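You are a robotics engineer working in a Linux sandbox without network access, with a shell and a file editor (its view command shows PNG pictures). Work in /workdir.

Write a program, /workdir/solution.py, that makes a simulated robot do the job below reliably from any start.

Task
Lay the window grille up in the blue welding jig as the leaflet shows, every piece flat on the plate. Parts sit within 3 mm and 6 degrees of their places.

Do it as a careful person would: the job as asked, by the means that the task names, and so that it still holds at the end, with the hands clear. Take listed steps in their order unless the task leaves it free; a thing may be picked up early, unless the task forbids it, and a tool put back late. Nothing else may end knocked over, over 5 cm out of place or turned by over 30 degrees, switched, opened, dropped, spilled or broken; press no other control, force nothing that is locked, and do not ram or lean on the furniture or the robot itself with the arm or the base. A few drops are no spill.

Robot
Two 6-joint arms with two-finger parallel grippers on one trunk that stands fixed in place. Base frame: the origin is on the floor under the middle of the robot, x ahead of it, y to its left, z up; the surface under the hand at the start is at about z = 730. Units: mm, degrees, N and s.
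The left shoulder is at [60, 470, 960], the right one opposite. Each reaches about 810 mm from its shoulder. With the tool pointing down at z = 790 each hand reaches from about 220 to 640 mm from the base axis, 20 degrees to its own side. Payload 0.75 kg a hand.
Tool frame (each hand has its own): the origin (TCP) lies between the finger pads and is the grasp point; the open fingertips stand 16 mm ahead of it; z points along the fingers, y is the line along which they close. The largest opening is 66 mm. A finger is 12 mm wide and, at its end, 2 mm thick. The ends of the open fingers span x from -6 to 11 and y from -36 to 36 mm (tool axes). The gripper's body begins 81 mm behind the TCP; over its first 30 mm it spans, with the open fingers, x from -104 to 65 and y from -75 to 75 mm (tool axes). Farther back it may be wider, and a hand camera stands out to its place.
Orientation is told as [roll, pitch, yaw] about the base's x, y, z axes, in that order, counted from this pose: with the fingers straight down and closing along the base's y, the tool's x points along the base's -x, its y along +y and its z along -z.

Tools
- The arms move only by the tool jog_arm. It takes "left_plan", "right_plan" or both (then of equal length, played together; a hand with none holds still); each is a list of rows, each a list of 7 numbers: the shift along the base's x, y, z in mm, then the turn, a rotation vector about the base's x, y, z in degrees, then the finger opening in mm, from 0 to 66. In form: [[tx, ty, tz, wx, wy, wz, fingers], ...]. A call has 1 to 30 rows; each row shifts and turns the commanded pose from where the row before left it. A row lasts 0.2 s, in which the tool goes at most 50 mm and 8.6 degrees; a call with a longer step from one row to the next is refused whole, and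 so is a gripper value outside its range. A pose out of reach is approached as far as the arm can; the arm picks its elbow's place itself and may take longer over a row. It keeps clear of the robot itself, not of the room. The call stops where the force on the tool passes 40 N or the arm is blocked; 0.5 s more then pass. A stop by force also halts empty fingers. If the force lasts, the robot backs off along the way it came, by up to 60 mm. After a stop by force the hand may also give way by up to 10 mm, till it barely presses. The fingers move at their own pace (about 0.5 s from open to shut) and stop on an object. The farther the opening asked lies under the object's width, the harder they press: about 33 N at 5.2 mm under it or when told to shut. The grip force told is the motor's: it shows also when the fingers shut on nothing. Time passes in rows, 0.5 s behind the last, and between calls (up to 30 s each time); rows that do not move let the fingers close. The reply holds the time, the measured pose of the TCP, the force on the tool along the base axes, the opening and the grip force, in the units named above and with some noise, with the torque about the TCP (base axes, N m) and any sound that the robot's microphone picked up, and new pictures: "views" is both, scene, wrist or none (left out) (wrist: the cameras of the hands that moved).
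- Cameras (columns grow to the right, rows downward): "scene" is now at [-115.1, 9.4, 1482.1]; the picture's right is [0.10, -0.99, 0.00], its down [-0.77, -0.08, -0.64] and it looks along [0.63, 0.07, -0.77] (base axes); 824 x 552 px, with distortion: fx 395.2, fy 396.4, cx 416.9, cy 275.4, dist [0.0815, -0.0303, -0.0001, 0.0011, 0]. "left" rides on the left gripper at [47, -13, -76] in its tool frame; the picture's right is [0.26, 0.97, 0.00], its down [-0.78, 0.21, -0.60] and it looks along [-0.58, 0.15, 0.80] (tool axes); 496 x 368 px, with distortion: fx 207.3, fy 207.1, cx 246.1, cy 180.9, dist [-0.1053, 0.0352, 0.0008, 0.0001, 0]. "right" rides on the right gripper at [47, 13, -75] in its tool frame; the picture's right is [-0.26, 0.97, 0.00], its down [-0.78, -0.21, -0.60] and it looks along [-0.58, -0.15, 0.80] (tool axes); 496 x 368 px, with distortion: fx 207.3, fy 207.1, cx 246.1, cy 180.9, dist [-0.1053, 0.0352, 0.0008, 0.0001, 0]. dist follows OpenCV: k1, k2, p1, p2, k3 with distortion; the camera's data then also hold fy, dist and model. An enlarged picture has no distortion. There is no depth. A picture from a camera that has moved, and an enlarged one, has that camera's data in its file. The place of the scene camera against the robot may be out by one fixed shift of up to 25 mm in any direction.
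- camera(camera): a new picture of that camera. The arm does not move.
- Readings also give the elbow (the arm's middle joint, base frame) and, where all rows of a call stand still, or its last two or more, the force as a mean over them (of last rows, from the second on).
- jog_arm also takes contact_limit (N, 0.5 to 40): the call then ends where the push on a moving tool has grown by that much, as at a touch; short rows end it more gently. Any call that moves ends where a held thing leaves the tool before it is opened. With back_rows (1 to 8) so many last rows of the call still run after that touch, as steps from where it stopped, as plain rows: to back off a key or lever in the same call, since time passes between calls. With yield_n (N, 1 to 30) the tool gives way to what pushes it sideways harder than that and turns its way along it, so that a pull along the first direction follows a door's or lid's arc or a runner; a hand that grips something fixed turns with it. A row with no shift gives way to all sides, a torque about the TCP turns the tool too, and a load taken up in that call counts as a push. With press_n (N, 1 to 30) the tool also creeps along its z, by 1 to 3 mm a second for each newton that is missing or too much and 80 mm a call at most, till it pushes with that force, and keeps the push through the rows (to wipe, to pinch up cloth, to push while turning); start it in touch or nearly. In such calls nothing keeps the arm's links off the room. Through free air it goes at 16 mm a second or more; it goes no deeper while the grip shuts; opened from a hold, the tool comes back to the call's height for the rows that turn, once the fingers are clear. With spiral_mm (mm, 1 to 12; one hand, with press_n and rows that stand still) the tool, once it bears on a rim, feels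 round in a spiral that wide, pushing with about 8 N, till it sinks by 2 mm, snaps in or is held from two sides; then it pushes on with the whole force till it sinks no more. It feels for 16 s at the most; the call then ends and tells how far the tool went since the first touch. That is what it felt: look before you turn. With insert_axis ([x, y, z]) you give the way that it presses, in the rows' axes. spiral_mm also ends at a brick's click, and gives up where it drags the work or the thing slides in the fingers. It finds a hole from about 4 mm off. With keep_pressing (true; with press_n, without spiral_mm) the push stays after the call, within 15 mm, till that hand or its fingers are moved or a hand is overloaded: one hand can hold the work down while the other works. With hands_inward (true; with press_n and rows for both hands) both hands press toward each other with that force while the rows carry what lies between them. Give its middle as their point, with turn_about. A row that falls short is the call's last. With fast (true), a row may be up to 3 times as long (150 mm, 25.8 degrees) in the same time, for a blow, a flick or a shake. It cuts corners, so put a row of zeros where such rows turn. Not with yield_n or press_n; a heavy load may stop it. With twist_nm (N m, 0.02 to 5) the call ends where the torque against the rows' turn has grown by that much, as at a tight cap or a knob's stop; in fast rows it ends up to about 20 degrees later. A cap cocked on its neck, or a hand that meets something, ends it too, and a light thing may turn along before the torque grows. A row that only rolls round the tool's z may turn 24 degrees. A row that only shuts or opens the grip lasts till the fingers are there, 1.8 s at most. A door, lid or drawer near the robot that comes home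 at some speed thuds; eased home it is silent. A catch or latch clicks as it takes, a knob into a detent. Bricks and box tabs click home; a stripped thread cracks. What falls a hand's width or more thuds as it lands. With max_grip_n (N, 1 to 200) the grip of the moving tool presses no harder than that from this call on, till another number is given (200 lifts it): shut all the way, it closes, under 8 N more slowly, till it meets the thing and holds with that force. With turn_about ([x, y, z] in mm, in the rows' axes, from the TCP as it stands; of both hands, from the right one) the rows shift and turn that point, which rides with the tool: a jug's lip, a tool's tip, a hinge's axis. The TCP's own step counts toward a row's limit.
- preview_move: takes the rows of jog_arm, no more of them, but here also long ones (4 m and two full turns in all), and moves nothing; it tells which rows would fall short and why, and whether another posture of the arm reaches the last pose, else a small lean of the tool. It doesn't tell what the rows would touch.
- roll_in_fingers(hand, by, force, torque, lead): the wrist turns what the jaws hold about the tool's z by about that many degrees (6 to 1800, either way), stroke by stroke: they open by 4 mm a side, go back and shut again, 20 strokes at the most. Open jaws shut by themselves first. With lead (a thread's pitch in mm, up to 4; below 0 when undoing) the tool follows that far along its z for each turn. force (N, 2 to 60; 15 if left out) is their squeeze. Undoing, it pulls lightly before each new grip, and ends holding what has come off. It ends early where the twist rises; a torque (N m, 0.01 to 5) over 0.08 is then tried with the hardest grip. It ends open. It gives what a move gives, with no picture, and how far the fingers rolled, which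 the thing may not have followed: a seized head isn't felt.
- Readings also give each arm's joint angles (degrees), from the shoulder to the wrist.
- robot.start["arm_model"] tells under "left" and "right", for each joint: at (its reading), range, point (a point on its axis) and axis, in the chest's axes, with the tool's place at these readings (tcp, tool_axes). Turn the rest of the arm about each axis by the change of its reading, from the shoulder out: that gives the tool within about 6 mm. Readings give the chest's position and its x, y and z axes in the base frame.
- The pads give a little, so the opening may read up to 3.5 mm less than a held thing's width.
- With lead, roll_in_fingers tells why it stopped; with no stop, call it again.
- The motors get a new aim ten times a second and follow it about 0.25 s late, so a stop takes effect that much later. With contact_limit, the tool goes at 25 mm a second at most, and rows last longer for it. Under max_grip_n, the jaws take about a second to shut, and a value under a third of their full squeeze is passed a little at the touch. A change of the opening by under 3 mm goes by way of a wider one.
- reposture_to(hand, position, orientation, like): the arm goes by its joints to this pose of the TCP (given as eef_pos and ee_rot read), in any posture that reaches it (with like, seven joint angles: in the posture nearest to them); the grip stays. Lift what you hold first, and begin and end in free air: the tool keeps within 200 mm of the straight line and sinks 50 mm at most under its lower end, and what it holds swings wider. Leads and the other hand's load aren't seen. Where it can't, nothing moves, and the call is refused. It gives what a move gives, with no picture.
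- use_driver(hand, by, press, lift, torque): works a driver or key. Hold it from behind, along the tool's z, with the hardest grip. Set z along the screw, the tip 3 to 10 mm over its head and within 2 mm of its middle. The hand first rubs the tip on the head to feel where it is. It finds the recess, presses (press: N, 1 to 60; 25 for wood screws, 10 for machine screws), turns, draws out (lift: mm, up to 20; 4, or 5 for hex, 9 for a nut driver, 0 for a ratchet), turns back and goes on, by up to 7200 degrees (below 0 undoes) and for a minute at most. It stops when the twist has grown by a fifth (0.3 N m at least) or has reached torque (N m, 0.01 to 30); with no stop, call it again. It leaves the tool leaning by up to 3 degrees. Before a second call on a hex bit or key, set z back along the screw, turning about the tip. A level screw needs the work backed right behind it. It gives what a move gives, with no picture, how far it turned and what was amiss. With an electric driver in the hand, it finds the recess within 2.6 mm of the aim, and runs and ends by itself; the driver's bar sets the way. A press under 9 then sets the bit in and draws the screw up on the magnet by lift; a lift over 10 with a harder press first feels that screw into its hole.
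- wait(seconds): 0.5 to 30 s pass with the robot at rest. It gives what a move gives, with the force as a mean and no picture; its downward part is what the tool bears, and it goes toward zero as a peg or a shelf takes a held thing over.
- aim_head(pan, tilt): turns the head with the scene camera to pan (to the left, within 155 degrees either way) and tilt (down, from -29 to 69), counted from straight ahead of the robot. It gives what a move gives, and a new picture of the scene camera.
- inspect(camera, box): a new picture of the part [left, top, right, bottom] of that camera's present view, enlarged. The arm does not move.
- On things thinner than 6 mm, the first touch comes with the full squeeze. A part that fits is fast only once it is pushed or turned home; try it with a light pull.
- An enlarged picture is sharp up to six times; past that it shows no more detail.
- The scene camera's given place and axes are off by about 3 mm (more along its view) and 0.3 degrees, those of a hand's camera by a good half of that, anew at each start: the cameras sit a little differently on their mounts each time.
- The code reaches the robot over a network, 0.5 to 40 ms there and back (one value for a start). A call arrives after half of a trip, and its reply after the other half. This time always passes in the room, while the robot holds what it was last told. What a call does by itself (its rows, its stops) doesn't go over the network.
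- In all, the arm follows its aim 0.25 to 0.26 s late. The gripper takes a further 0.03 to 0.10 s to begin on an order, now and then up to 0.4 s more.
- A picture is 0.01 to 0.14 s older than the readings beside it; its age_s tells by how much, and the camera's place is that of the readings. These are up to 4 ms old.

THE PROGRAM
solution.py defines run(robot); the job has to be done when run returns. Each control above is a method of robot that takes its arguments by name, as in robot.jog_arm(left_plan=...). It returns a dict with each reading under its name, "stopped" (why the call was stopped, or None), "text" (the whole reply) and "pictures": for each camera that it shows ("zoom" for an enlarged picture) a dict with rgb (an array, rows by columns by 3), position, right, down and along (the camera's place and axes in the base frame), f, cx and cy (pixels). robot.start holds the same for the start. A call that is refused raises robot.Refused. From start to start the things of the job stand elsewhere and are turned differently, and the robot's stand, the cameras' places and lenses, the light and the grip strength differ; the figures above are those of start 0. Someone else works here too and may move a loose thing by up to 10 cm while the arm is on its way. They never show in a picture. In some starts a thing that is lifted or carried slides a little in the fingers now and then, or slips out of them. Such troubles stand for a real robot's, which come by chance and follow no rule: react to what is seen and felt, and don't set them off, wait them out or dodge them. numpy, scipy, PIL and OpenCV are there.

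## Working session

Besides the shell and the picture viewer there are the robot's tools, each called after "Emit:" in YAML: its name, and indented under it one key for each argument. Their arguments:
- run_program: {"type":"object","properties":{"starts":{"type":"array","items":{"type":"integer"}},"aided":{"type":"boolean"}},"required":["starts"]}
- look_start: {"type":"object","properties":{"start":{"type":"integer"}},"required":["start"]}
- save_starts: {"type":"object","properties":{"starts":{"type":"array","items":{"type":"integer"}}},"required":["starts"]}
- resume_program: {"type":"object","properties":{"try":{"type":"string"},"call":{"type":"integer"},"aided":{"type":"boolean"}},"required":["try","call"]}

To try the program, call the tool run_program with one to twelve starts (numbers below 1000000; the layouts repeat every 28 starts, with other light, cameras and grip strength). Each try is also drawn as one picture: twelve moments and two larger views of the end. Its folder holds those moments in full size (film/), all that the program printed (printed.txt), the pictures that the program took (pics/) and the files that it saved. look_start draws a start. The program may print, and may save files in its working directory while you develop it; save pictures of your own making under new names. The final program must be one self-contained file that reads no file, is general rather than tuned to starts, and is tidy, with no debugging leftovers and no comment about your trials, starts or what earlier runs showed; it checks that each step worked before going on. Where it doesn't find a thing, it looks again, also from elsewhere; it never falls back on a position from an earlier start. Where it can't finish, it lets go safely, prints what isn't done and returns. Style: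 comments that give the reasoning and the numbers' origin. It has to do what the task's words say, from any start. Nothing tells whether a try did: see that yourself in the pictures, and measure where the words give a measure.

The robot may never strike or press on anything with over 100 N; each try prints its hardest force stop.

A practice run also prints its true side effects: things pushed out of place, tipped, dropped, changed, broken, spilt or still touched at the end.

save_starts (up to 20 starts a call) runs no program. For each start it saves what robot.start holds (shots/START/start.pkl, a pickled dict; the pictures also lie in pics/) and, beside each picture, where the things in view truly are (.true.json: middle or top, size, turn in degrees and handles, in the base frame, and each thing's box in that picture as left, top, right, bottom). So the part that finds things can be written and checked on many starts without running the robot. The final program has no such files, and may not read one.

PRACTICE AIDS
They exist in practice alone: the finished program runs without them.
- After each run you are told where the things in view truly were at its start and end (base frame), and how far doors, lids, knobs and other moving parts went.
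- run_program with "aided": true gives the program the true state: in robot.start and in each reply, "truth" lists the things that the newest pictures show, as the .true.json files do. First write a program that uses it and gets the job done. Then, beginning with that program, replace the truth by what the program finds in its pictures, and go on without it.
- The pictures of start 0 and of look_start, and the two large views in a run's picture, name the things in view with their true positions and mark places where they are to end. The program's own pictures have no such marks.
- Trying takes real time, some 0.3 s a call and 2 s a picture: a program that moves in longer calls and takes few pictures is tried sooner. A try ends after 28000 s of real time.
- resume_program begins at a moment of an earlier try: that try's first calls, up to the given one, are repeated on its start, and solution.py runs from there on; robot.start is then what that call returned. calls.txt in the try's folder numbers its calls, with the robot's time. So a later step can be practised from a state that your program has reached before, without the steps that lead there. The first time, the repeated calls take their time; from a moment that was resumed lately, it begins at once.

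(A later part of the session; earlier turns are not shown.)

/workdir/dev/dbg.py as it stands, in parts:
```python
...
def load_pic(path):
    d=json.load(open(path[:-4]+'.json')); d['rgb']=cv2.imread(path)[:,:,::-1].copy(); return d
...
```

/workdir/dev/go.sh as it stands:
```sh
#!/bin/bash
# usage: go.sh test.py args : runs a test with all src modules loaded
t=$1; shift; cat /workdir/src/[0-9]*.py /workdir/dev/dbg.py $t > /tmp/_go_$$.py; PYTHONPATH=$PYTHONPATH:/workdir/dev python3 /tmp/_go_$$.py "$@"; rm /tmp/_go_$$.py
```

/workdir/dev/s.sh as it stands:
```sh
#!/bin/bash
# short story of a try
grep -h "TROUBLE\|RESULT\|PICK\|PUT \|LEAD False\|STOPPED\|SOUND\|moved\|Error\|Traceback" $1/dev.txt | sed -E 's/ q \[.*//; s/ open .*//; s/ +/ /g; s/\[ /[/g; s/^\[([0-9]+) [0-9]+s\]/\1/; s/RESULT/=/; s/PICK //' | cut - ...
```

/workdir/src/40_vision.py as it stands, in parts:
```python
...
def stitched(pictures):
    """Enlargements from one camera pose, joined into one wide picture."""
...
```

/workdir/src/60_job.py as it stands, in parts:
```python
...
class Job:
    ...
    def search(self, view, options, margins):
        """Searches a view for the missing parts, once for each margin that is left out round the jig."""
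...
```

```bash
cd /workdir && awk -F'[][ ]' '$2>=118 && $2<=170' runs/023_start35/dev.txt | sed -E 's/ +/ /g' | cut -c1-260; awk -F'[][ ]' '$2>=212' runs/023_start35/dev.txt | sed -E 's/ +/ /g' | cut -c1-220
```

```text
[118 370s] survey jig [ 428.0 9.1 764.3 0.1 0.1 89.7] 14 BAR(624,305,763 y90 t0) BAR(504,324,763 y-104 t0) SHORT(560,187,763 y177 t0) HOOP(503,-188,763 y-128 t0) HOOP(655,-184,762 y-17 t0) OVAL(705,-361,762 y-24 t0) HOOP(432,-384,763 y-76 t0) OVAL(406,-281,763
[118 370s] checkpoint
[118 370s] PICK left LONG(349,364,760 y77 t15) roll 0 lean 10 w20 open 35 tip [ 0.0 0.0 -3.0] q [-32.8 29.0 128.4 54.0 21.2 22.9]
[119 381s] travel miss [-1.7 1.3 0.3 0.1 0.2 0.1]
[121 381s] fit before grasp s [ 66] seen 445 d [ 1.8 -0.8 -4.3 -0.6 0.3 -0.5] sd [ 0.3 0.8 0.7 0.5 1.0 0.2] #8
[122 384s] slide 1 miss [ 1.5 0.5 1.0 0.0 0.0 -0.3] F [-2.5 -0.1 1.5] w 35.0
[123 385s] slide 1 miss [-0.6 1.4 -1.2 -0.1 0.1 0.1] F [-4.6 1.6 3.5] w 35.0
[124 386s] slide 1 miss [-0.9 0.8 -0.0 0.2 0.3 -0.0] F [ 1.5 -0.7 3.4] w 35.0
[125 386s] slide 1 miss [-0.2 0.1 -0.8 0.0 0.1 -0.1] F [ 1.2 -1.5 4.8] w 35.0
[126 388s] slide 1 miss [ 1.1 -0.6 -0.2 -0.1 -0.3 0.3] F [-2.9 0.5 4.0] w 35.0
[127 389s] slide 1 miss [-1.2 1.5 -0.6 0.2 0.1 -0.1] F [-2.6 2.2 4.1] w 35.0
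[128 391s] fingers 0 -> 19.4 grip 33.0
[130 394s] TROUBLE the long mitred tube does not show in the hand
[130 394s] fit last s [ 37] seen 125 d [ -1.6 -1.0 0.9 12.6 -21.9 13.2] sd [ 0.7 3.6 3.2 5.8 1.9 1.4] #9
[131 394s] TROUBLE the long mitred tube does not show in the hand
[131 394s] fit last s [ 16] seen 192 d [ -4.8 -6.1 -9.3 -33.1 -48.9 8.6] sd [ 2.4 8.6 4.5 5.2 2.1 1.8] #10
[132 395s] STOPPED jog_arm stopped in row 1 (left hand): the held thing left the tool; the commanded pose is now the measured one
[132 395s] TROUBLE the arm was stopped: stopped in row 1 (left hand): the held thing left the tool; the commanded pose is now the measured one
[132 395s] fit last s [ 16] seen 192 d [ -4.8 -6.1 -9.3 -33.1 -48.9 8.6] sd [ 2.4 8.6 4.5 5.2 2.1 1.8] #11
[133 397s] fingers 12.0 -> 12.4 grip 0.1
[135 404s] travel miss [ 0.1 0.5 -0.9 0.2 0.5 0.2]
[141 404s] survey jig [ 428.0 9.1 764.3 0.1 0.1 89.7] 14 BAR(624,305,763 y90 t0) BAR(504,324,763 y-104 t0) SHORT(560,187,763 y177 t0) HOOP(503,-188,763 y-128 t0) HOOP(655,-184,763 y-17 t0) OVAL(705,-361,762 y-24 t0) HOOP(432,-383,763 y-76 t0) OVAL(406,-281,763
[141 404s] checkpoint
[141 404s] PICK left LONG(343,358,750 y93 t90) roll 0 lean -0 w20 open 35 tip [ 0.0 0.0 2.0] q [ -20.4 30.7 120.8 -0.0 28.5 -109.9]
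[143 427s] travel miss [-1.2 1.0 -0.2 0.2 0.3 -0.2]
[145 427s] fit before grasp s [ 72] seen 508 d [-0.1 -1.4 -3.5 -0.5 -0.5 0.3] sd [ 0.1 0.9 0.8 0.5 0.5 0.1] #12
[146 429s] slide 1 miss [-0.6 -0.3 -0.6 -0.2 0.2 0.1] F [ 2.0 -1.5 3.5] w 35.2
[147 430s] slide 1 miss [-0.4 -0.3 0.2 0.2 -0.1 0.2] F [ 0.9 -2.1 3.6] w 35.2
[148 432s] slide 1 miss [ 1.2 -0.9 -1.5 0.2 0.0 -0.1] F [ 1.5 -0.9 4.3] w 35.2
[149 433s] slide 1 miss [-1.0 0.4 0.0 -0.1 -0.1 -0.2] F [-4.3 3.1 3.0] w 35.2
[150 435s] fingers 0 -> 19.2 grip 32.9
[152 438s] fit grasp s [ 71] seen 400 d [-0.2 -0.2 0.1 0.7 1.3 -0.2] sd [ 0.1 1.2 0.6 0.5 0.6 0.1] #13
[152 438s] tip in part [-0.2 -1.9 -0.1] roll 88.7 lean -8.1
[152 438s] PUTTING left roll 89
[153 443s] travel miss [-1.1 0.2 1.6 0.4 0.2 -0.1]
[154 443s] fit grasp s [ 67] seen 390 d [ 1.2 -1.2 1.1 0.0 -0.1 -0.3] sd [ 1.1 1.1 0.3 0.5 0.4 0.5] #14
[154 443s] tip in part [-0.2 0.2 0.0] roll 88.7 lean -14.8
[155 445s] slide 1 miss [-0.9 0.2 0.4 0.3 0.3 -0.1] F [-7.1 2.2 2.5] w 19.2
[156 446s] slide 1 miss [-1.2 1.0 -0.8 0.1 0.4 -0.0] F [-6.1 1.1 5.6] w 19.2
[157 448s] fingers 33.2 -> 32.4 grip 0.2
[158 450s] slide 1 miss [ 1.7 -1.5 -0.4 0.2 0.1 -0.6] F [-8.5 2.7 6.0] w 32.9
[159 453s] PUT LONG(364,516,750 y45 t0)
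[161 460s] travel miss [ 0.1 0.3 -1.9 0.2 0.3 0.1]
[167 460s] survey jig [ 428.0 9.1 764.3 0.1 0.1 89.7] 14 BAR(624,305,763 y90 t0) BAR(504,324,763 y-104 t0) SHORT(560,187,763 y177 t0) HOOP(503,-188,763 y-127 t0) HOOP(655,-184,763 y-17 t0) OVAL(705,-361,763 y-24 t0) HOOP(432,-383,763 y-76 t0) OVAL(406,-281,763
[167 460s] checkpoint
[167 460s] PICK left LONG(419,690,750 y90 t0) roll 0 lean 5 w20 open 35 tip [ 0.0 0.0 -3.0] q [ 34.2 47.4 88.3 -5.1 47.3 -48.6]
[168 486s] travel miss [-0.4 -0.3 -0.5 0.1 0.2 -0.1]
[169 486s] TROUBLE the long mitred tube is not where it was
[169 486s] fit last s [ 35] seen 632 d [-0.1 17.3 -0.1 0.2 0.2 0.2] sd [ 0.7 1.0 1.0 0.3 0.3 0.2] #15
[213 586s] survey jig [ 428.0 9.1 764.3 0.1 0.1 89.7] 13 BAR(624,305,763 y90 t0) BAR(503,324,763 y-104 t0) SHORT(560,187,763 y177 t0) HOOP(503,-188,763 y-127 t0) HOOP(655,-184,763 y-17 t0) OVAL(705,-361,763 y-24 t1) HOOP
[213 586s] checkpoint
[213 586s] PICK left LONG(780,305,761 y-171 t4) roll 0 lean -45 w20 open 35 tip [40.0 0.0 -3.0] q [-19.6 75.7 37.7 33.3 33.2 -48.5]
[214 624s] travel miss [ 3.4 -0.0 4.8 -0.3 -0.6 0.1]
[216 624s] fit before grasp s [ 69] seen 305 d [-2.7 2.0 -2.5 -0.6 0.7 1.0] sd [ 0.5 0.2 0.4 0.7 0.3 0.1] #19
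[217 626s] slide 1 miss [ 0.5 0.5 -2.3 0.1 0.1 -0.1] F [ 1.7 -1.8 2.7] w 35.2
[218 627s] slide 1 miss [ 0.6 -0.4 0.4 0.2 -0.2 -0.3] F [-14.8 5.4 3.4] w 35.2
[219 628s] slide 1 miss [-0.5 -0.2 -1.3 0.1 -0.1 -0.2] F [-14.1 5.3 5.2] w 35.2
[220 629s] slide 1 miss [-1.3 -0.3 -1.2 -0.1 0.3 0.1] F [-12.1 5.8 4.5] w 35.2
[221 630s] slide 1 miss [-1.1 -0.4 -0.7 -0.2 0.4 0.0] F [-11.3 4.2 5.3] w 35.2
[222 632s] fingers 0 -> 19.2 grip 33.2
[224 634s] fit grasp s [ 85] seen 168 d [-2.5 -0.2 3.3 1.0 0.8 -0.3] sd [ 0.4 0.4 0.3 0.9 0.2 0.3] #20
[224 634s] tip in part [36.0 0.4 -5.6] roll -1.2 lean -45.7
[224 634s] PUTTING left roll -1
[224 634s] TROUBLE there is no room to put the long mitred tube down
[224 634s] fit last s [ 85] seen 168 d [-2.5 -0.2 3.3 1.0 0.8 -0.3] sd [ 0.4 0.4 0.3 0.9 0.2 0.3] #21
[225 636s] PUTTING left roll -1
[225 636s] TROUBLE there is no room to put the long mitred tube down
[225 636s] fit last s [ 85] seen 168 d [-2.5 -0.2 3.3 1.0 0.8 -0.3] sd [ 0.4 0.4 0.3 0.9 0.2 0.3] #22
```

```bash
cd /workdir && python3 - <<'EOF'
import cv2,numpy as np,glob
a=[cv2.resize(cv2.imread(f'runs/023_start35/f{n:03d}.jpg'),(600,446)) for n in (8,9,14)]
cv2.imwrite('/tmp/a.jpg',np.hstack(a))
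print([f[-14:] for f in sorted(glob.glob('runs/023_start35/pics/*')) if 160<int(f.split('/')[-1][:3])<170])
print(len(glob.glob('runs/023_start35/pics/*.png')))
EOF
grep -E "^(12[89]|13[0-3]) " runs/023_start35/lag.txt; ls runs/023_start35/pics | head -20 | tr '\n' ' '
```

```text
['/161_zoom.json', 's/161_zoom.png', '/162_zoom.json', 's/162_zoom.png', '/163_zoom.json', 's/163_zoom.png', '/164_zoom.json', 's/164_zoom.png', '/165_zoom.json', 's/165_zoom.png', '/169_zoom.json', 's/169_zoom.png']
100
128 fingers left 0 -31.48 30.01 127.58 52.54 19.56 24.81 -0.13 -0.33 -0.35 0.81 -0.15 -0.38 -0.28 0.42 -0.42 0.15 -0.15 -0.2 -4.0 3.2 2.1
129 rise left 1 -31.47 15.08 125.98 30.24 32.25 49.33 -0.14 -1.28 -0.89 -0.24 0.27 0.38 -0.13 -0.43 -0.42 -0.15 0.15 0.2 -0.5 0.8 -6.2
133 fingers left 0 -31.45 14.97 125.92 30.26 32.55 49.12 -0.04 -0.68 -0.52 0.15 -0.38 -0.05 -0.28 -0.43 -0.42 -0.15 0.15 0.2 0.2 0.7 0.9
000_left.json 000_left.png 000_right.json 000_right.png 000_scene.json 000_scene.png 003_scene.json 003_scene.png 004_zoom.json 004_zoom.png 005_zoom.json 005_zoom.png 006_zoom.json 006_zoom.png 007_zoom.json 007_zoom.png 008_zoom.json 008_zoom.png 009_zoom.json 009_zoom.png 
```

View /tmp/a.jpg

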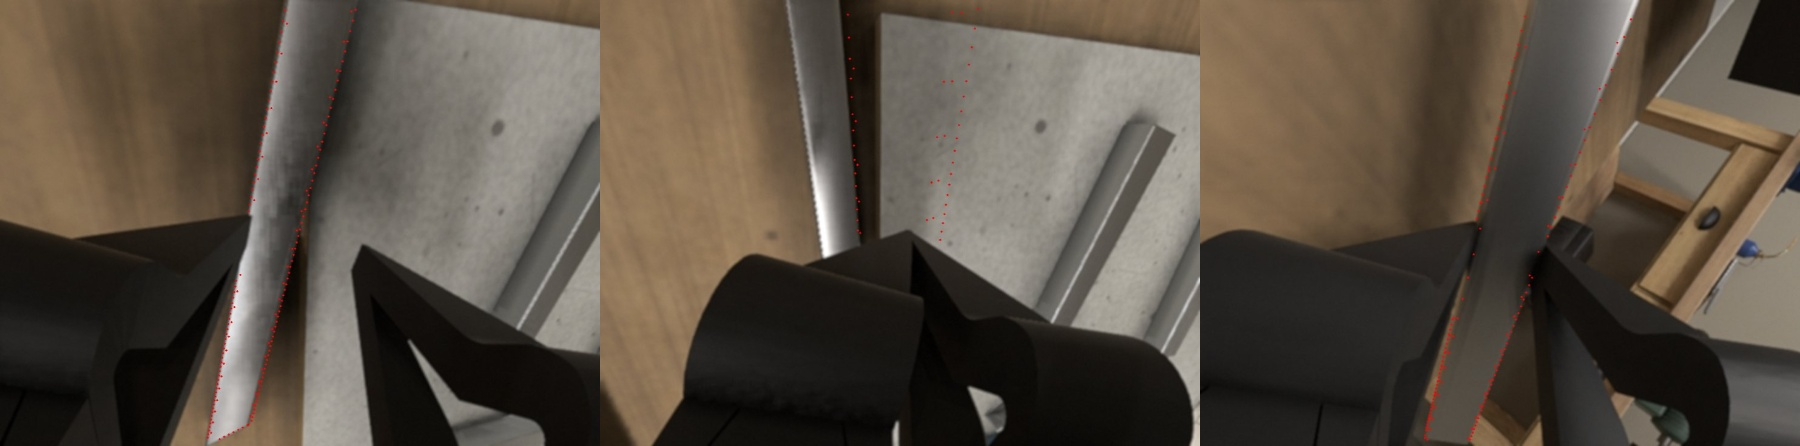

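```bash
cd /workdir && dev/s.sh runs/023_start52 | grep "=" | tr '\n' ';'; echo; awk -F'[][ ]' '$2>=525 && $2<=568' runs/023_start52/dev.txt | grep -v "slide\|travel\|survey\|checkp" | sed -E 's/ +/ /g' | cut -c1-170; awk -F'[][ ]' '$2>=715 && $2<=737' runs/023_start52/dev.txt | sed -E 's/ +/ /g' | cut -c1-170
```

```text
204 = LONG ok [0.6 0.1 -0.5] [-0.4 -0.5 -0.7];269 = LONG ok [1.2 0.0 -0.2] [-1.0 0.7 -0.3];296 = SHORT ok [0.4 0.1 0.5] [-0.3 -0.3 -0.0];354 = SHORT ok [0.2 0.2 0.7] [-0.1 0.0 -1.6];386 = BAR ok [0.5 0.1 -0.0] [0.4 0.3 -0.1];416 = BAR ok [0.2 0.2 0.2] [0.2 -0.0 0.0];441 = SQUARE BAD [2.5 0.6 0.2] [0.3 2.5 0.1];471 = SQUARE ok [0.8 0.5 -0.0] [-0.5 0.6 -0.1];504 = SQUARE ok [0.5 1.4 0.2] [0.2 -0.5 0.1];672 = HOOP ok [0.7 0.0 0.1] [0.1 -0.7 0.1];
[525 1054s] PICK right HOOP(503,-436,768 y-163 t0) roll 0 lean 10 w52 open 66 tip [ 0.0 0.0 -2.0] q [-0.2 47.0 86.7 12.8 45.5 78.6]
[528 1072s] fit before grasp s [ 71] seen 454 d [-0.5 0.6 0.5 -0.3 1.1 -0.7] sd [ 0.1 0.1 0.3 0.5 0.5 2.4] #85
[532 1077s] fingers 0 -> 50.5 grip 22.1
[534 1080s] fit grasp s [ 70] seen 443 d [ 0.2 0.2 1.1 -0.5 -0.9 0.1] sd [ 0.1 0.1 0.2 0.4 0.5 0.9] #86
[534 1080s] tip in part [-0.1 -1.3 -2.8] roll -0.9 lean 10.5
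[534 1080s] PUTTING right roll -1
[536 1084s] fit grasp s [ 65] seen 443 d [ 0.0 -0.0 0.1 0.1 -0.1 0.0] sd [ 0.1 0.1 0.3 0.4 0.5 0.9] #87
[536 1084s] tip in part [-0.1 -1.3 -2.8] roll -1.0 lean 10.4
[539 1090s] fingers 64.3 -> 64.6 grip 0.0
[540 1091s] PUT HOOP(501,-412,768 y-165 t0)
[549 1100s] PICK right HOOP(502,-413,768 y150 t0) roll 0 lean 10 w52 open 66 tip [ 0.0 0.0 -2.0] q [ 13.6 46.8 87.0 -14.7 44.8 -81.8]
[551 1119s] fit before grasp s [ 62] seen 453 d [ 0.1 -0.4 0.9 0.9 0.8 -0.4] sd [ 0.1 0.1 0.4 0.6 0.5 2.6] #88
[559 1128s] fingers 0 -> 50.9 grip 21.6
[561 1130s] fit grasp s [ 73] seen 447 d [ 0.1 -0.5 0.5 0.0 -1.2 -0.0] sd [ 0.1 0.1 0.2 0.5 0.5 0.9] #89
[561 1130s] tip in part [ 1.2 -1.3 -2.1] roll 1.2 lean 9.7
[561 1130s] PUTTING right roll 1
[563 1134s] fit grasp s [ 68] seen 448 d [-0.1 0.1 -0.2 -0.5 0.1 -0.0] sd [ 0.1 0.1 0.3 0.5 0.5 0.9] #90
[563 1134s] tip in part [ 1.1 -1.2 -1.9] roll 1.0 lean 9.3
[566 1139s] fingers 64.8 -> 64.9 grip 0.0
[567 1141s] PUT HOOP(488,-397,768 y150 t0)
[715 1408s] fit grasp s [ 69] seen 442 d [-1.0 0.1 1.2 0.6 1.2 -0.0] sd [ 0.1 0.1 0.2 0.6 0.5 0.9] #112
[715 1408s] tip in part [ 0.1 0.2 1.4] roll -0.9 lean 14.0
[715 1408s] LAY right HOOP [-73.2 -53.0] side [-0.7 -0.7] q [ 33.7 64.5 47.9 26.7 66.6 98.8]
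[717 1416s] travel miss [ 0.2 1.1 1.2 0.4 -0.2 0.1]
[719 1416s] jig: hand s0.59 seen 2420 arm-world [-0.5 0.9 0.5 -0.0 -0.0 0.0] jig [427.8 -14.2 89.8]
[719 1416s] fit grasp s [ 63 68] seen 722 d [-0.4 0.8 -1.9 -0.2 0.9 -0.2] sd [ 0.1 0.1 0.1 0.4 0.3 1.4] #113
[719 1416s] tip in part [-0.3 0.5 3.5] roll 0.0 lean 14.0
[719 1416s] in hand: off [ 0.6 3.1 25.6 9.5 -7.9 -0.4] top 42.9
[720 1420s] slide 1 miss [-1.5 0.3 1.9 0.3 -0.0 0.2] F [ 4.2 1.3 2.0] w 51.0
[721 1421s] slide 1 miss [-0.8 -0.7 -1.7 -0.0 -0.0 0.0] F [ 2.5 0.8 2.1] w 51.0
[722 1422s] slide 1 miss [ 0.1 -0.3 -0.9 -0.1 -0.0 0.0] F [ 1.2 0.5 3.2] w 51.0
[723 1423s] slide 1 miss [ 0.3 -0.3 -0.3 -0.1 -0.0 -0.2] F [ 1.3 0.8 2.6] w 51.0
[724 1424s] slide 1 miss [ 0.2 -1.0 -2.9 -0.3 0.0 -0.4] F [-0.2 0.0 3.9] w 51.0
[725 1428s] slide 3 miss [-0.5 -3.8 -8.2 -0.9 0.4 -0.1] F [ 10.0 8.6 0.8] w 51.0
[727 1428s] jig: hand s0.65 seen 1668 arm-world [-0.2 0.5 0.6 0.1 0.2 -0.0] jig [427.9 -14.2 89.8]
[727 1428s] fit grasp s [ 67 62] seen 716 d [-0.0 -0.2 0.8 -0.8 -0.3 0.0] sd [ 0.1 0.1 0.1 0.4 0.3 0.7] #114
[727 1428s] tip in part [-0.2 0.4 2.7] roll -0.1 lean 14.8
[727 1428s] in hand: off [ 3.4 0.3 8.9 -1.1 -0.0 0.2] top 21.4
[728 1432s] slide 1 miss [-0.7 -4.0 -7.5 -0.5 0.6 0.0] F [-0.6 0.5 14.5] w 51.0
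[730 1432s] jig: hand s0.66 seen 1662 arm-world [-0.1 0.3 0.3 0.1 0.2 -0.0] jig [428.0 -14.2 89.8]
[730 1432s] fit grasp s [ 66 61] seen 710 d [-0.2 -0.1 0.6 -0.8 1.3 0.0] sd [ 0.1 0.1 0.1 0.4 0.3 0.7] #115
[730 1432s] tip in part [-0.3 0.3 2.0] roll 1.4 lean 15.2
[730 1432s] in hand: off [ 3.5 -0.1 8.4 -0.4 0.2 -0.0] top 20.6
[731 1436s] slide 1 miss [ 0.4 -4.1 0.1 -0.1 -0.5 -0.2] F [-4.6 -2.0 8.3] w 51.0
[733 1436s] jig: hand s0.63 seen 1662 arm-world [-0.1 0.4 0.5 0.1 0.2 -0.0] jig [427.9 -14.2 89.8]
[733 1436s] fit grasp s [ 69 58] seen 711 d [ 0.0 -0.2 0.2 -1.2 0.4 -0.0] sd [ 0.1 0.1 0.1 0.4 0.3 0.7] #116
[733 1436s] tip in part [-0.2 0.2 1.8] roll 2.1 lean 16.2
[733 1436s] in hand: off [ 2.0 0.7 8.3 0.4 1.3 0.2] top 20.9
[734 1439s] slide 1 miss [ 1.0 -3.6 0.1 0.0 -0.1 -0.2] F [-2.2 2.0 9.2] w 51.0
[736 1439s] jig: hand s0.65 seen 1675 arm-world [-0.1 0.4 0.4 0.1 0.2 -0.0] jig [427.9 -14.2 89.8]
[736 1439s] fit grasp s [ 70 60] seen 713 d [-0.0 0.0 0.1 0.0 0.0 -0.0] sd [ 0.1 0.1 0.1 0.4 0.3 0.7] #117
[736 1439s] tip in part [-0.2 0.2 1.8] roll 2.1 lean 16.2
[736 1439s] in hand: off [ 1.9 0.8 8.4 0.5 1.3 0.2] top 21.0
[736 1439s] LEAD False
```

```bash
cd /workdir && awk -F'[][ ]' '$2>=683 && $2<=703' runs/023_start52/dev.txt | sed -E 's/ +/ /g' | cut -c1-330; grep survey runs/023_start52/dev.txt | tail -4 | sed -E 's/ +/ /g' | cut -c1-300; ls runs/023_start52/pics | awk -F_ '$1>=694 && $1<=703' | grep png | tr '\n' ' '; cat > dev/v5.py <<'EOF'
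# stitched survey ending at call N
run,n=sys.argv[1],int(sys.argv[2])
fs=[f for f in sorted(glob.glob(run+'/pics/*_zoom.png'),key=lambda f:int(os.path.basename(f).split('_')[0])) if int(os.path.basename(f).split('_')[0])<=n][-6:]
P=stitched([load_pic(f) for f in fs]); cv2.imwrite('/tmp/a.jpg',cv2.resize(P['rgb'][:,:,::-1],None,fx=0.8,fy=0.8))
EOF
dev/go.sh dev/v5.py runs/023_start52 703
```

```text
[683 1350s] fit grasp s [ 71] seen 442 d [ 0.6 0.5 -0.7 1.1 -0.5 0.0] sd [ 0.1 0.1 0.2 0.4 0.4 0.9] #107
[683 1350s] tip in part [ 1.4 -1.0 2.1] roll 0.4 lean 3.9
[683 1350s] LAY right HOOP [-73.2 -53.0] side [-0.7 -0.7] q [ 37.8 63.1 47.4 14.4 66.4 137.7]
[684 1354s] travel miss [-0.4 0.4 0.3 0.2 0.1 -0.2]
[686 1354s] jig: hand s0.57 seen 1865 arm-world [-0.1 0.6 0.1 0.1 0.3 0.0] jig [427.8 -14.1 89.8]
[686 1354s] fit grasp s [ 62 71] seen 694 d [-0.9 1.7 -5.9 0.5 -0.9 0.3] sd [ 0.1 0.1 0.1 0.3 0.4 1.4] #108
[686 1354s] tip in part [ 2.2 -1.0 8.3] roll -0.4 lean 3.3
[686 1354s] in hand: off [ 2.7 4.2 23.3 7.1 -8.7 0.5] top 40.1
[687 1357s] slide 1 miss [ 0.8 0.7 1.0 -0.0 -0.3 -0.1] F [-13.6 -10.6 1.1] w 50.5
[688 1358s] slide 1 miss [-1.3 1.9 1.5 0.5 -0.0 0.4] F [-9.5 -8.4 2.4] w 50.5
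[689 1359s] slide 1 miss [-0.8 -0.5 -1.3 0.1 -0.1 -0.0] F [-13.3 -10.3 0.4] w 50.5
[690 1360s] slide 1 miss [-0.3 -0.4 3.0 0.0 -0.1 -0.1] F [ 1.0 0.5 1.2] w 50.5
[691 1361s] slide 1 miss [-0.1 -0.4 -1.7 0.1 -0.2 -0.1] F [-0.6 -1.5 2.1] w 50.5
[692 1364s] STOPPED jog_arm stopped in row 10 (right hand): the held thing left the tool; the commanded pose is now the measured one
[692 1364s] TROUBLE the arm was stopped: stopped in row 10 (right hand): the held thing left the tool; the commanded pose is now the measured one
[692 1364s] fit last s [ 62 71] seen 694 d [-0.9 1.7 -5.9 0.5 -0.9 0.3] sd [ 0.1 0.1 0.1 0.3 0.4 1.4] #109
[695 1367s] TROUBLE the round hoop does not show in the hand
[695 1367s] fit last s [ 42] seen 331 d [ 6.3 5.3 -10.9 -53.5 -9.1 -14.0] sd [ 0.2 0.1 0.8 0.8 3.6 3.2] #110
[697 1378s] travel miss [ 0.1 0.4 0.0 0.2 -0.0 0.3]
[703 1378s] survey jig [428.0 -14.2 770.2 0.1 0.0 89.8] 13 HOOP(343,-415,765 y-133 t18) HOOP(712,-351,768 y116 t0) OVAL(471,-323,768 y1 t1) OVAL(620,-565,756 y86 t1) empty 5
[703 1378s] checkpoint
[703 1378s] PICK right HOOP(343,-415,765 y-133 t18) roll 0 lean 15 w52 open 66 tip [ 0.0 0.0 2.5] q [ 16.7 27.6 124.8 -14.2 24.2 13.3]
[703 1378s] survey jig [428.0 -14.2 770.2 0.1 0.0 89.8] 13 HOOP(343,-415,765 y-133 t18) HOOP(712,-351,768 y116 t0) OVAL(471,-323,768 y1 t1) OVAL(620,-565,756 y86 t1) empty 5
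[792 1516s] survey jig [428.2 -14.2 770.2 0.1 0.0 89.8] 13 HOOP(712,-351,768 y116 t0) OVAL(471,-323,768 y1 t1) OVAL(620,-565,756 y86 t1) HOOP(545,-242,768 y105 t0) empty 5
[877 1643s] survey jig [428.6 -14.1 770.2 0.1 0.0 89.9] 13 OVAL(471,-323,768 y1 t1) OVAL(620,-564,756 y86 t1) HOOP(545,-242,768 y105 t0) HOOP(529,-378,768 y-53 t0) empty 5
[968 1787s] survey jig [428.8 -14.3 770.2 0.1 0.0 89.9] 13 OVAL(471,-323,768 y1 t1) OVAL(620,-564,756 y86 t1) HOOP(545,-242,768 y105 t0) HOOP(553,-335,768 y-94 t0) empty 5
694_zoom.png 695_zoom.png 697_zoom.png 
```

View /tmp/a.jpg

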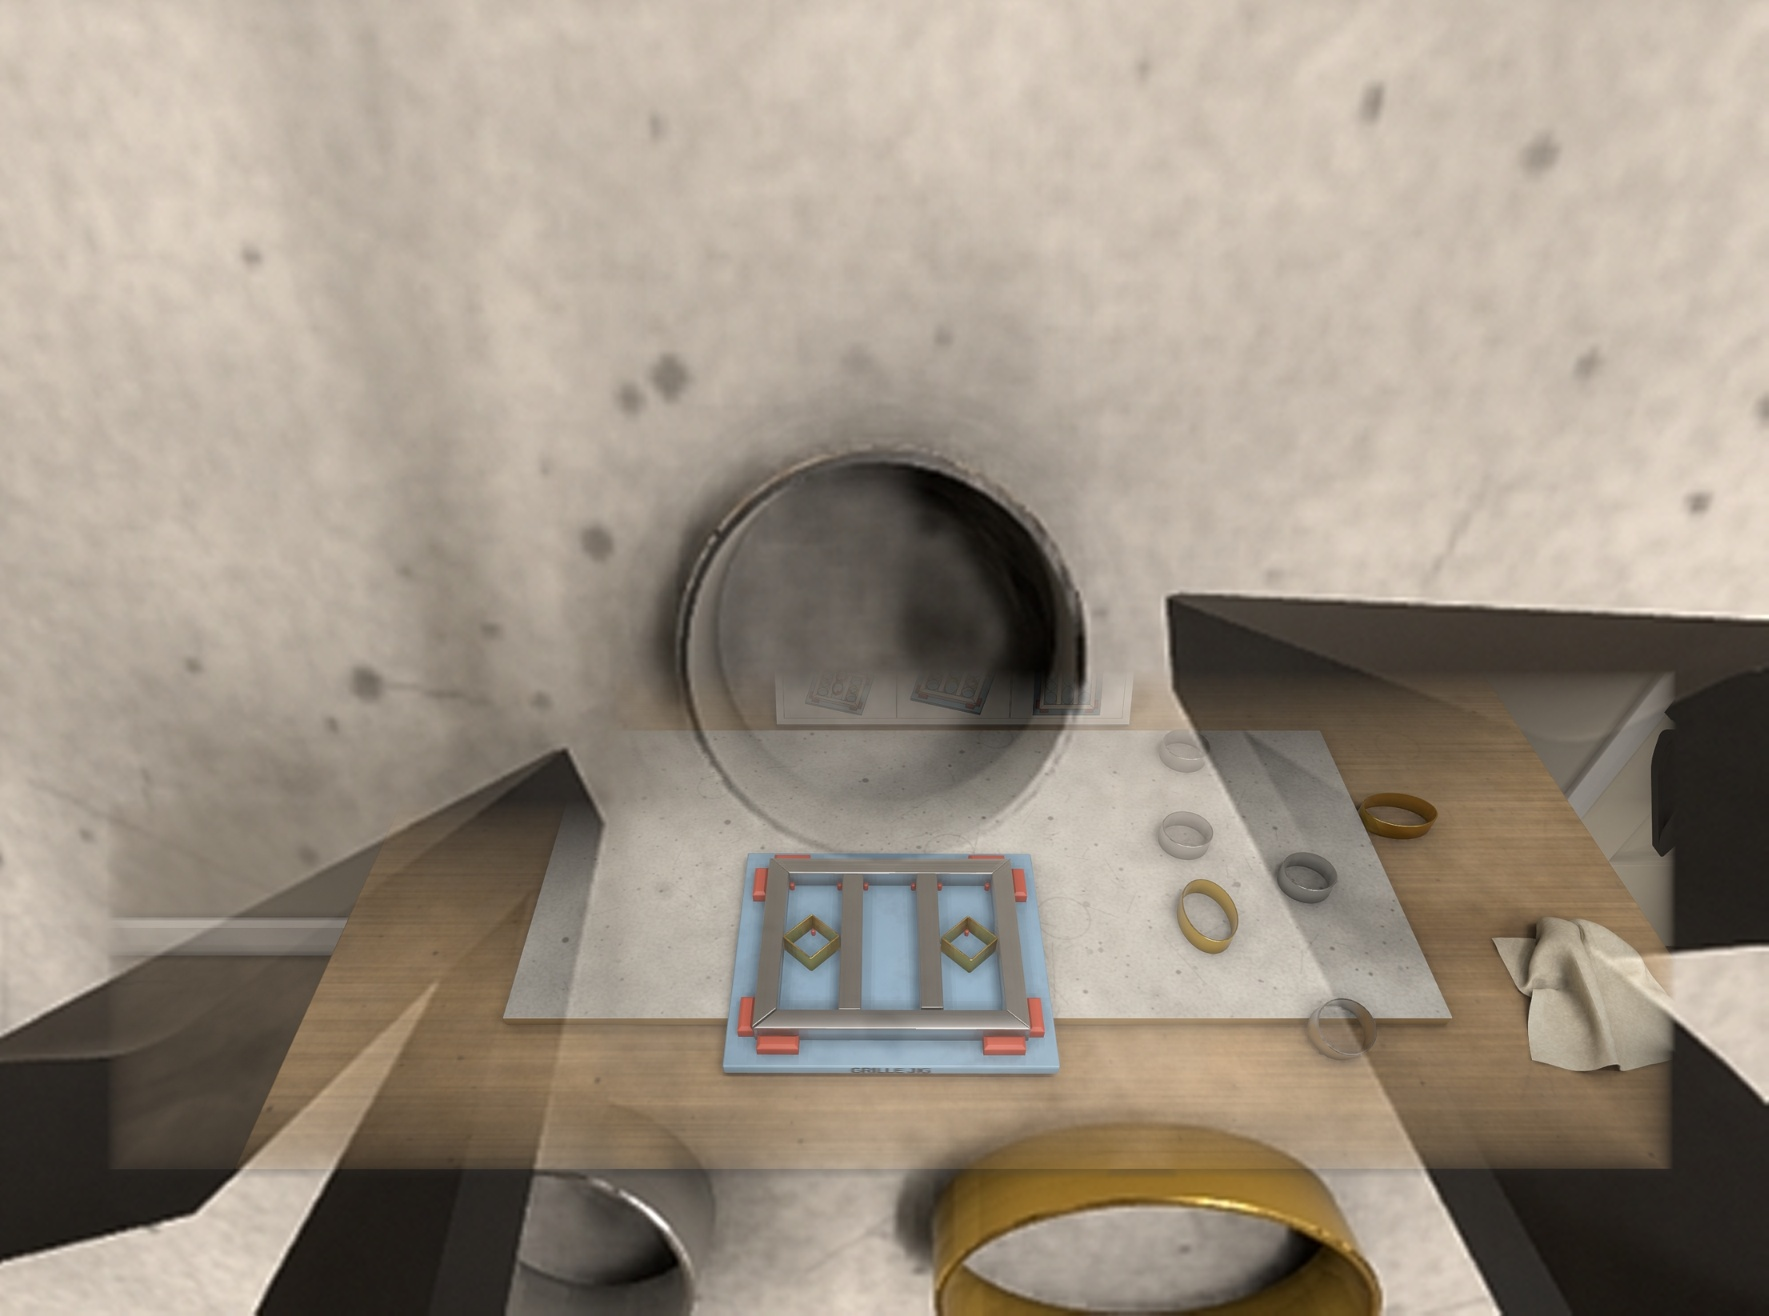

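```bash
cd /workdir && cat > dev/slips.py <<'EOF'
import re,sys
for run in sys.argv[1:]:
    out=[]; cur=None
    for l in open(run+'/dev.txt'):
        if ' PICK ' in l:
            if cur: out.append(cur)
            m=re.search(r'PICK \w+ (\w+).*tip \[(.*?)\]',l); cur=[l.split()[0][1:],m[1],[[float(x) for x in m[2].split()]],'']
        elif 'tip in part' in l and cur: cur[2].append([float(x) for x in re.search(r'\[([^\[]*?)\] roll',l)[1].split()])
        elif 'STOPPED' in l and cur: cur[3]+=' DROP@'+l.split()[0][1:]
    out.append(cur)
    print(run,len(out),'lifts')
    for n,k,t,d in out:
        z=[v[2] for v in t]; x=[v[0] for v in t]
        if d or max(z)-z[0]>3 or max(x)-min(x)>4.5: print('  ',n,k,'z',z[:5],'x',x[:5],d)
EOF
python3 dev/slips.py runs/023_start{52,35,40} runs/020_start*
```

```text
runs/023_start52 27 lifts
   232 LONG z [-3.0, 1.1, -0.6, -0.6, -0.7] x [0.0, 0.0, 2.3, 2.5, 2.7] 
   504 HOOP z [-2.0, -2.6] x [0.0, 0.4]  DROP@515
   672 HOOP z [2.5, 2.1, 8.3] x [0.0, 1.4, 2.2]  DROP@692
   968 HOOP z [2.5] x [0.0]  DROP@979
runs/023_start35 9 lifts
   118 LONG z [-3.0] x [0.0]  DROP@132
runs/023_start40 21 lifts
   320 SHORT z [-3.0, -1.2, -3.3, -4.2] x [0.0, 0.7, 4.5, 5.3] 
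   603 OVAL z [2.5, 3.9, 4.1] x [26.8, -24.8, -25.0] 
runs/020_start0 24 lifts
runs/020_start4 17 lifts
   307 LONG z [-3.0, -0.3, 0.2, 0.8, 0.6] x [0.0, 2.4, 6.5, 6.5, 6.7] 
   347 LONG z [-1.6, 3.1, 3.5] x [-0.0, 0.2, 0.2] 
runs/020_start5 14 lifts
   219 LONG z [1.6, 5.8, 8.3] x [0.0, -1.2, -1.1] 
   246 LONG z [-3.0, 2.1, -0.8, -0.7] x [0.0, -0.9, 0.9, 1.2] 
   274 SHORT z [2.0, 3.2, 4.4, 5.1, 6.1] x [0.0, -0.0, 0.7, -0.2, -0.8] 
runs/020_start8 24 lifts
   674 OVAL z [-2.0, -0.0, -0.1] x [35.0, -35.2, -35.1] 
```

```bash
cd /workdir; ls; wc -l src/*; cat build.sh; cat dev/tail.py
```

```text
build.sh
dev
pics
runs
shots
solution.py
src
start0
    71 src/10_geometry.py
   155 src/20_shapes.py
    66 src/30_kinematics.py
   262 src/40_vision.py
   242 src/45_finding.py
   287 src/50_arm.py
   261 src/55_planning.py
   577 src/60_job.py
  1921 total
#!/bin/bash
# build.sh            -> final solution.py
# build.sh dev [python lines] [checkpoint file] -> with logging tail
cd /workdir
cat src/[0-9]*.py > solution.py
if [ "$1" = dev ]; then
  cat dev/tail.py >> solution.py
  if [ -n "$3" ]; then echo "STATE='$(base64 -w0 $3)'; FROM=$(basename $3 .pkl | tr -d ck); ENTRY=lambda job: job.work()" >> solution.py; fi
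  echo -e "$2" >> solution.py
fi
python3 -c "import solution" && wc -l solution.py


# ======== development only ========
import pickle, io, base64, time, traceback, sys
np.set_printoptions(suppress=True,precision=1,linewidth=220,floatmode='fixed',sign=' ')
class D: troubles=0; n=0; t=0; truth={}; f=None; fits=[]; job=None; pic=0; save=True; last=None
def log(*a):
    if D.f is None: D.f=open('dev.txt','w')
    print('[%d %.0fs]'%(D.n,D.t),*a,file=D.f,flush=True)
class Proxy:
    def __init__(s,r): s.r=r; s.start=r.start; s.Refused=r.Refused
    def __getattr__(s,name):
        f=getattr(s.r,name)
        def call(**k):
            r=f(**k); D.n+=1; D.t=r.get('time',D.t); D.last=r
            if r.get('stopped'): log('STOPPED',name,r['stopped'])
            if 'sound' in r or 'thud' in r.get('text',''): log('SOUND',[l for l in r['text'].split('\n') if 'sound' in l or 'thud' in l])
            if r.get('truth'): D.truth=r['truth']
            return r
        return call
def short(k): return {'long mitred tube':'LONG','short mitred tube':'SHORT','square-cut tube':'BAR','brass square':'SQUARE','round hoop':'HOOP','brass oval':'OVAL'}[k.name]
def where(p): return '%s(%.0f,%.0f,%.0f y%.0f t%.0f)'%(short(p.kind),*p.pose[:3,3],heading(p.pose),tilt(p.pose))
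_fit=Fit.__init__
def fit_init(s,*a,**k):
    _fit(s,*a,**k); D.fits.append(s); del D.fits[:-30]
Fit.__init__=fit_init
def snap(label,fit):
    log('   fit',label,'s',np.round(np.array(fit.supports)*100).astype(int),'seen %.0f'%fit.seen,'d',gap(fit.guess,fit.pose),'sd',np.sqrt(np.diag(fit.covariance)),'#%d'%D.pic)
    if not D.save: return
    ims=[]
    for v in fit.views:
        im=v.rgb[:,:,::-1].copy(); k=736/im.shape[0] if im.shape[1]<900 else 1; im=cv2.resize(im,None,fx=k,fy=k,interpolation=cv2.INTER_CUBIC)
        p,t=v.marks(fit.body,fit.pose,2.5)
        if len(p):
            for u in (v.pixels(carry(fit.pose,p))+.5)*k-.5: cv2.circle(im,(int(u[0]*8),int(u[1]*8)),9,(0,0,255),-1,cv2.LINE_AA,3)
        ims.append(im[:736] if len(fit.views)>1 else im)
    cv2.imwrite('f%03d.jpg'%D.pic,np.hstack(ims),[1,85])
    if KEEP: pickle.dump([dict(rgb=v.rgb,f=v.f,cx=v.centre[0],cy=v.centre[1],pose=v.pose) for v in fit.views]+[fit.guess,fit.doubt,fit.pose],open('f%03d.pkl'%D.pic,'wb'))
    D.pic+=1
def wrap(cls,name,before=None,after=None):
    f=getattr(cls,name)
    def g(s,*a,**k):
        if before: before(s,*a,**k)
        r=f(s,*a,**k)
        if after: after(s,r,*a,**k)
        return r
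    setattr(cls,name,g)
class Pk(pickle.Pickler):
    def persistent_id(s,o):
        if isinstance(o,Proxy): return 'robot'
        if isinstance(o,Kind): return 'k%d'%KINDS.index(o)
        if isinstance(o,Slot): return 's%d'%SLOTS.index(o)
        if isinstance(o,type) and o.__name__ in('Job','Arm','Part','Head'): return 'c'+o.__name__
def load(b,robot):
    class U(pickle.Unpickler):
        def persistent_load(s,i): return robot if i=='robot' else KINDS[int(i[1:])] if i[0]=='k' else SLOTS[int(i[1:])] if i[0]=='s' else globals()[i[1:]]
    return U(io.BytesIO(b)).load()
def checkpoint(job,*a,**k):
    with open('ck%d.pkl'%D.n,'wb') as f: Pk(f).dump(job)
    log('checkpoint')
_tr=Trouble.__init__
def tr_init(s,*a):
    _tr(s,*a); log('TROUBLE',*a)
    if D.fits: snap('last',D.fits[-1])
    D.troubles+=1
    if D.troubles>MAX_TROUBLES: raise KeyboardInterrupt
Trouble.__init__=tr_init
def best_recent(body):
    fs=[]
    for f in D.fits[::-1]:
        if f.body is not body or f.views is not D.fits[-1].views: break
        fs.append(f)
    return fs
_play=play
def play(plans):
    _play(plans)
    with open('lag.txt','a') as f:
        for a in plans: print(D.n,sys._getframe(1).f_code.co_name,a.side,0 if a.part is None else 1,*np.round(np.r_[a.q,joints(a.side,a.command)-a.q,a.slack,D.last[a.side+'_wrist_force']],2),file=f)
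wrap(Job,'advance',before=checkpoint)
wrap(Job,'survey',after=lambda j,r,*a:log('survey jig',numbers(j.jig),len(j.parts),' '.join(where(p) for p in j.loose_parts()),'empty',len(j.empty_slots())))
wrap(Job,'calibrate',after=lambda j,r,a:log('calibrated',a.side,a.errors,gap(a.told_mount,a.mount)[:3]))
def pick_before(j,a,p,n,t):
    g=GRASPS[p.kind]; R=g.poses[n]
    log('PICK',a.side,where(p),'roll %.0f lean %.0f w%d open %.0f tip'%(np.degrees(np.arcsin(R[2,1])),np.degrees(np.arctan2(R[2,0],-R[2,2])),g.widths[n],g.openings[n]),carry(R,TIP),'q',a.solve(t))
wrap(Job,'pick',before=pick_before)
def home_before(a,goal,low):
    if a.part is None: snap('before grasp',D.fits[-1])
    D.goal=goal
wrap(Arm,'home_in',before=home_before)
wrap(Arm,'slide',after=lambda a,r,*g,**k:log('   slide',len(g),'miss',a.miss(g[-1]),'F',np.array(D.last[a.side+'_wrist_force']),'w',a.width) if VERBOSE else None)
wrap(Arm,'travel',after=lambda a,r,g,z:log('   travel miss',a.miss(g)) if VERBOSE else None)
wrap(Arm,'fingers',after=lambda a,r,o:log('   fingers',o,'->',a.width,'grip',D.last[a.side+'_grip_force']))
def mg_after(j,r,a,views,d):
    snap('grasp',max(best_recent(a.part.kind.body),key=worth)); log('   tip in part',carry(a.grasp,TIP),'roll %.1f lean %.1f'%(np.degrees(np.arcsin(a.grasp[2,1])),np.degrees(np.arctan2(a.grasp[2,0],-a.grasp[2,2]))))
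wrap(Job,'measure_grasp',after=mg_after)
wrap(Job,"look_at_jig",after=lambda j,r,a,**k:log('   jig: hand s%.2f seen %.0f'%(D.fits[-1].support,D.fits[-1].seen),'arm-world',gap(j.jig,r[0]),'jig',numbers(j.jig)[[0,1,5]]))
def lay_before(j,a,slot,way): D.part=a.part; log('LAY',a.side,short(slot.kind),slot.place[:2,3],'side',unit(way[1,:2,3]-slot.place[:2,3]),'q',a.solve(j.jig@way[0]@a.grasp))
def lay_after(j,r,a,slot,way):
    for f in best_recent(slot.kind.body)[::-1]: snap('laid',f)
    log('RESULT',short(slot.kind),'ok' if slot.holds(j.jig,D.part) else 'BAD',np.array(slot.misfit(j.jig,D.part.pose)),(inv(j.jig)@D.part.pose)[:3,3]-slot.place[:3,3])
    if not slot.holds(j.jig,D.part) and STOP_ON_BAD: raise KeyboardInterrupt
wrap(Job,'lay',before=lay_before,after=lay_after)
wrap(Job,'in_hand',after=lambda j,r,a:log('   in hand: off',gap(D.way[-1],r[1]),'top %.1f'%(carry(r[1],a.part.kind.shape.points)[:,2].max()-20)))
wrap(Job,'lead_in',before=lambda j,a,s,w:setattr(D,'way',w),after=lambda j,r,*a:log('LEAD',r))
def pd_before(j,a,*r): D.part=a.part; log('PUTTING',a.side,'roll %.0f'%np.degrees(np.arcsin(a.grasp[2,1])))
wrap(Job,'put_down',before=pd_before,after=lambda j,r,*a:log('PUT',where(D.part)))
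wrap(Job,'move_jig',before=lambda j,g:(checkpoint(j),log('MOVE JIG',numbers(j.jig),numbers(g))),after=lambda j,r,g:log('moved',numbers(j.jig)))
wrap(Job,'jig_is_at',after=lambda j,r,p:log('   jig at',numbers(p)) if j.arms[0].opening==0 and j.arms[1].opening==0 else None)
def run(robot):
    rb=Proxy(robot); t0=time.time()
    try:
        if STATE:
            job=load(base64.b64decode(STATE),rb); D.n=FROM; [p.__dict__.setdefault('sure',True) for p in job.parts]; [(a.__dict__.setdefault('extra',0),a.__dict__.setdefault('calibrated',True)) for a in job.arms]
        else: job=Job(rb)
        D.job=job
        ENTRY(job)
    except KeyboardInterrupt: print('stopped on bad')
    except Exception: log(traceback.format_exc()); print(traceback.format_exc()[-200:])
    print('calls',D.n,'time %.0f real %.0f'%(D.t,time.time()-t0))
MAX_TROUBLES=7; STATE=None; FROM=0; VERBOSE=True; KEEP=True; STOP_ON_BAD=False
ENTRY=lambda job: job.work()
```

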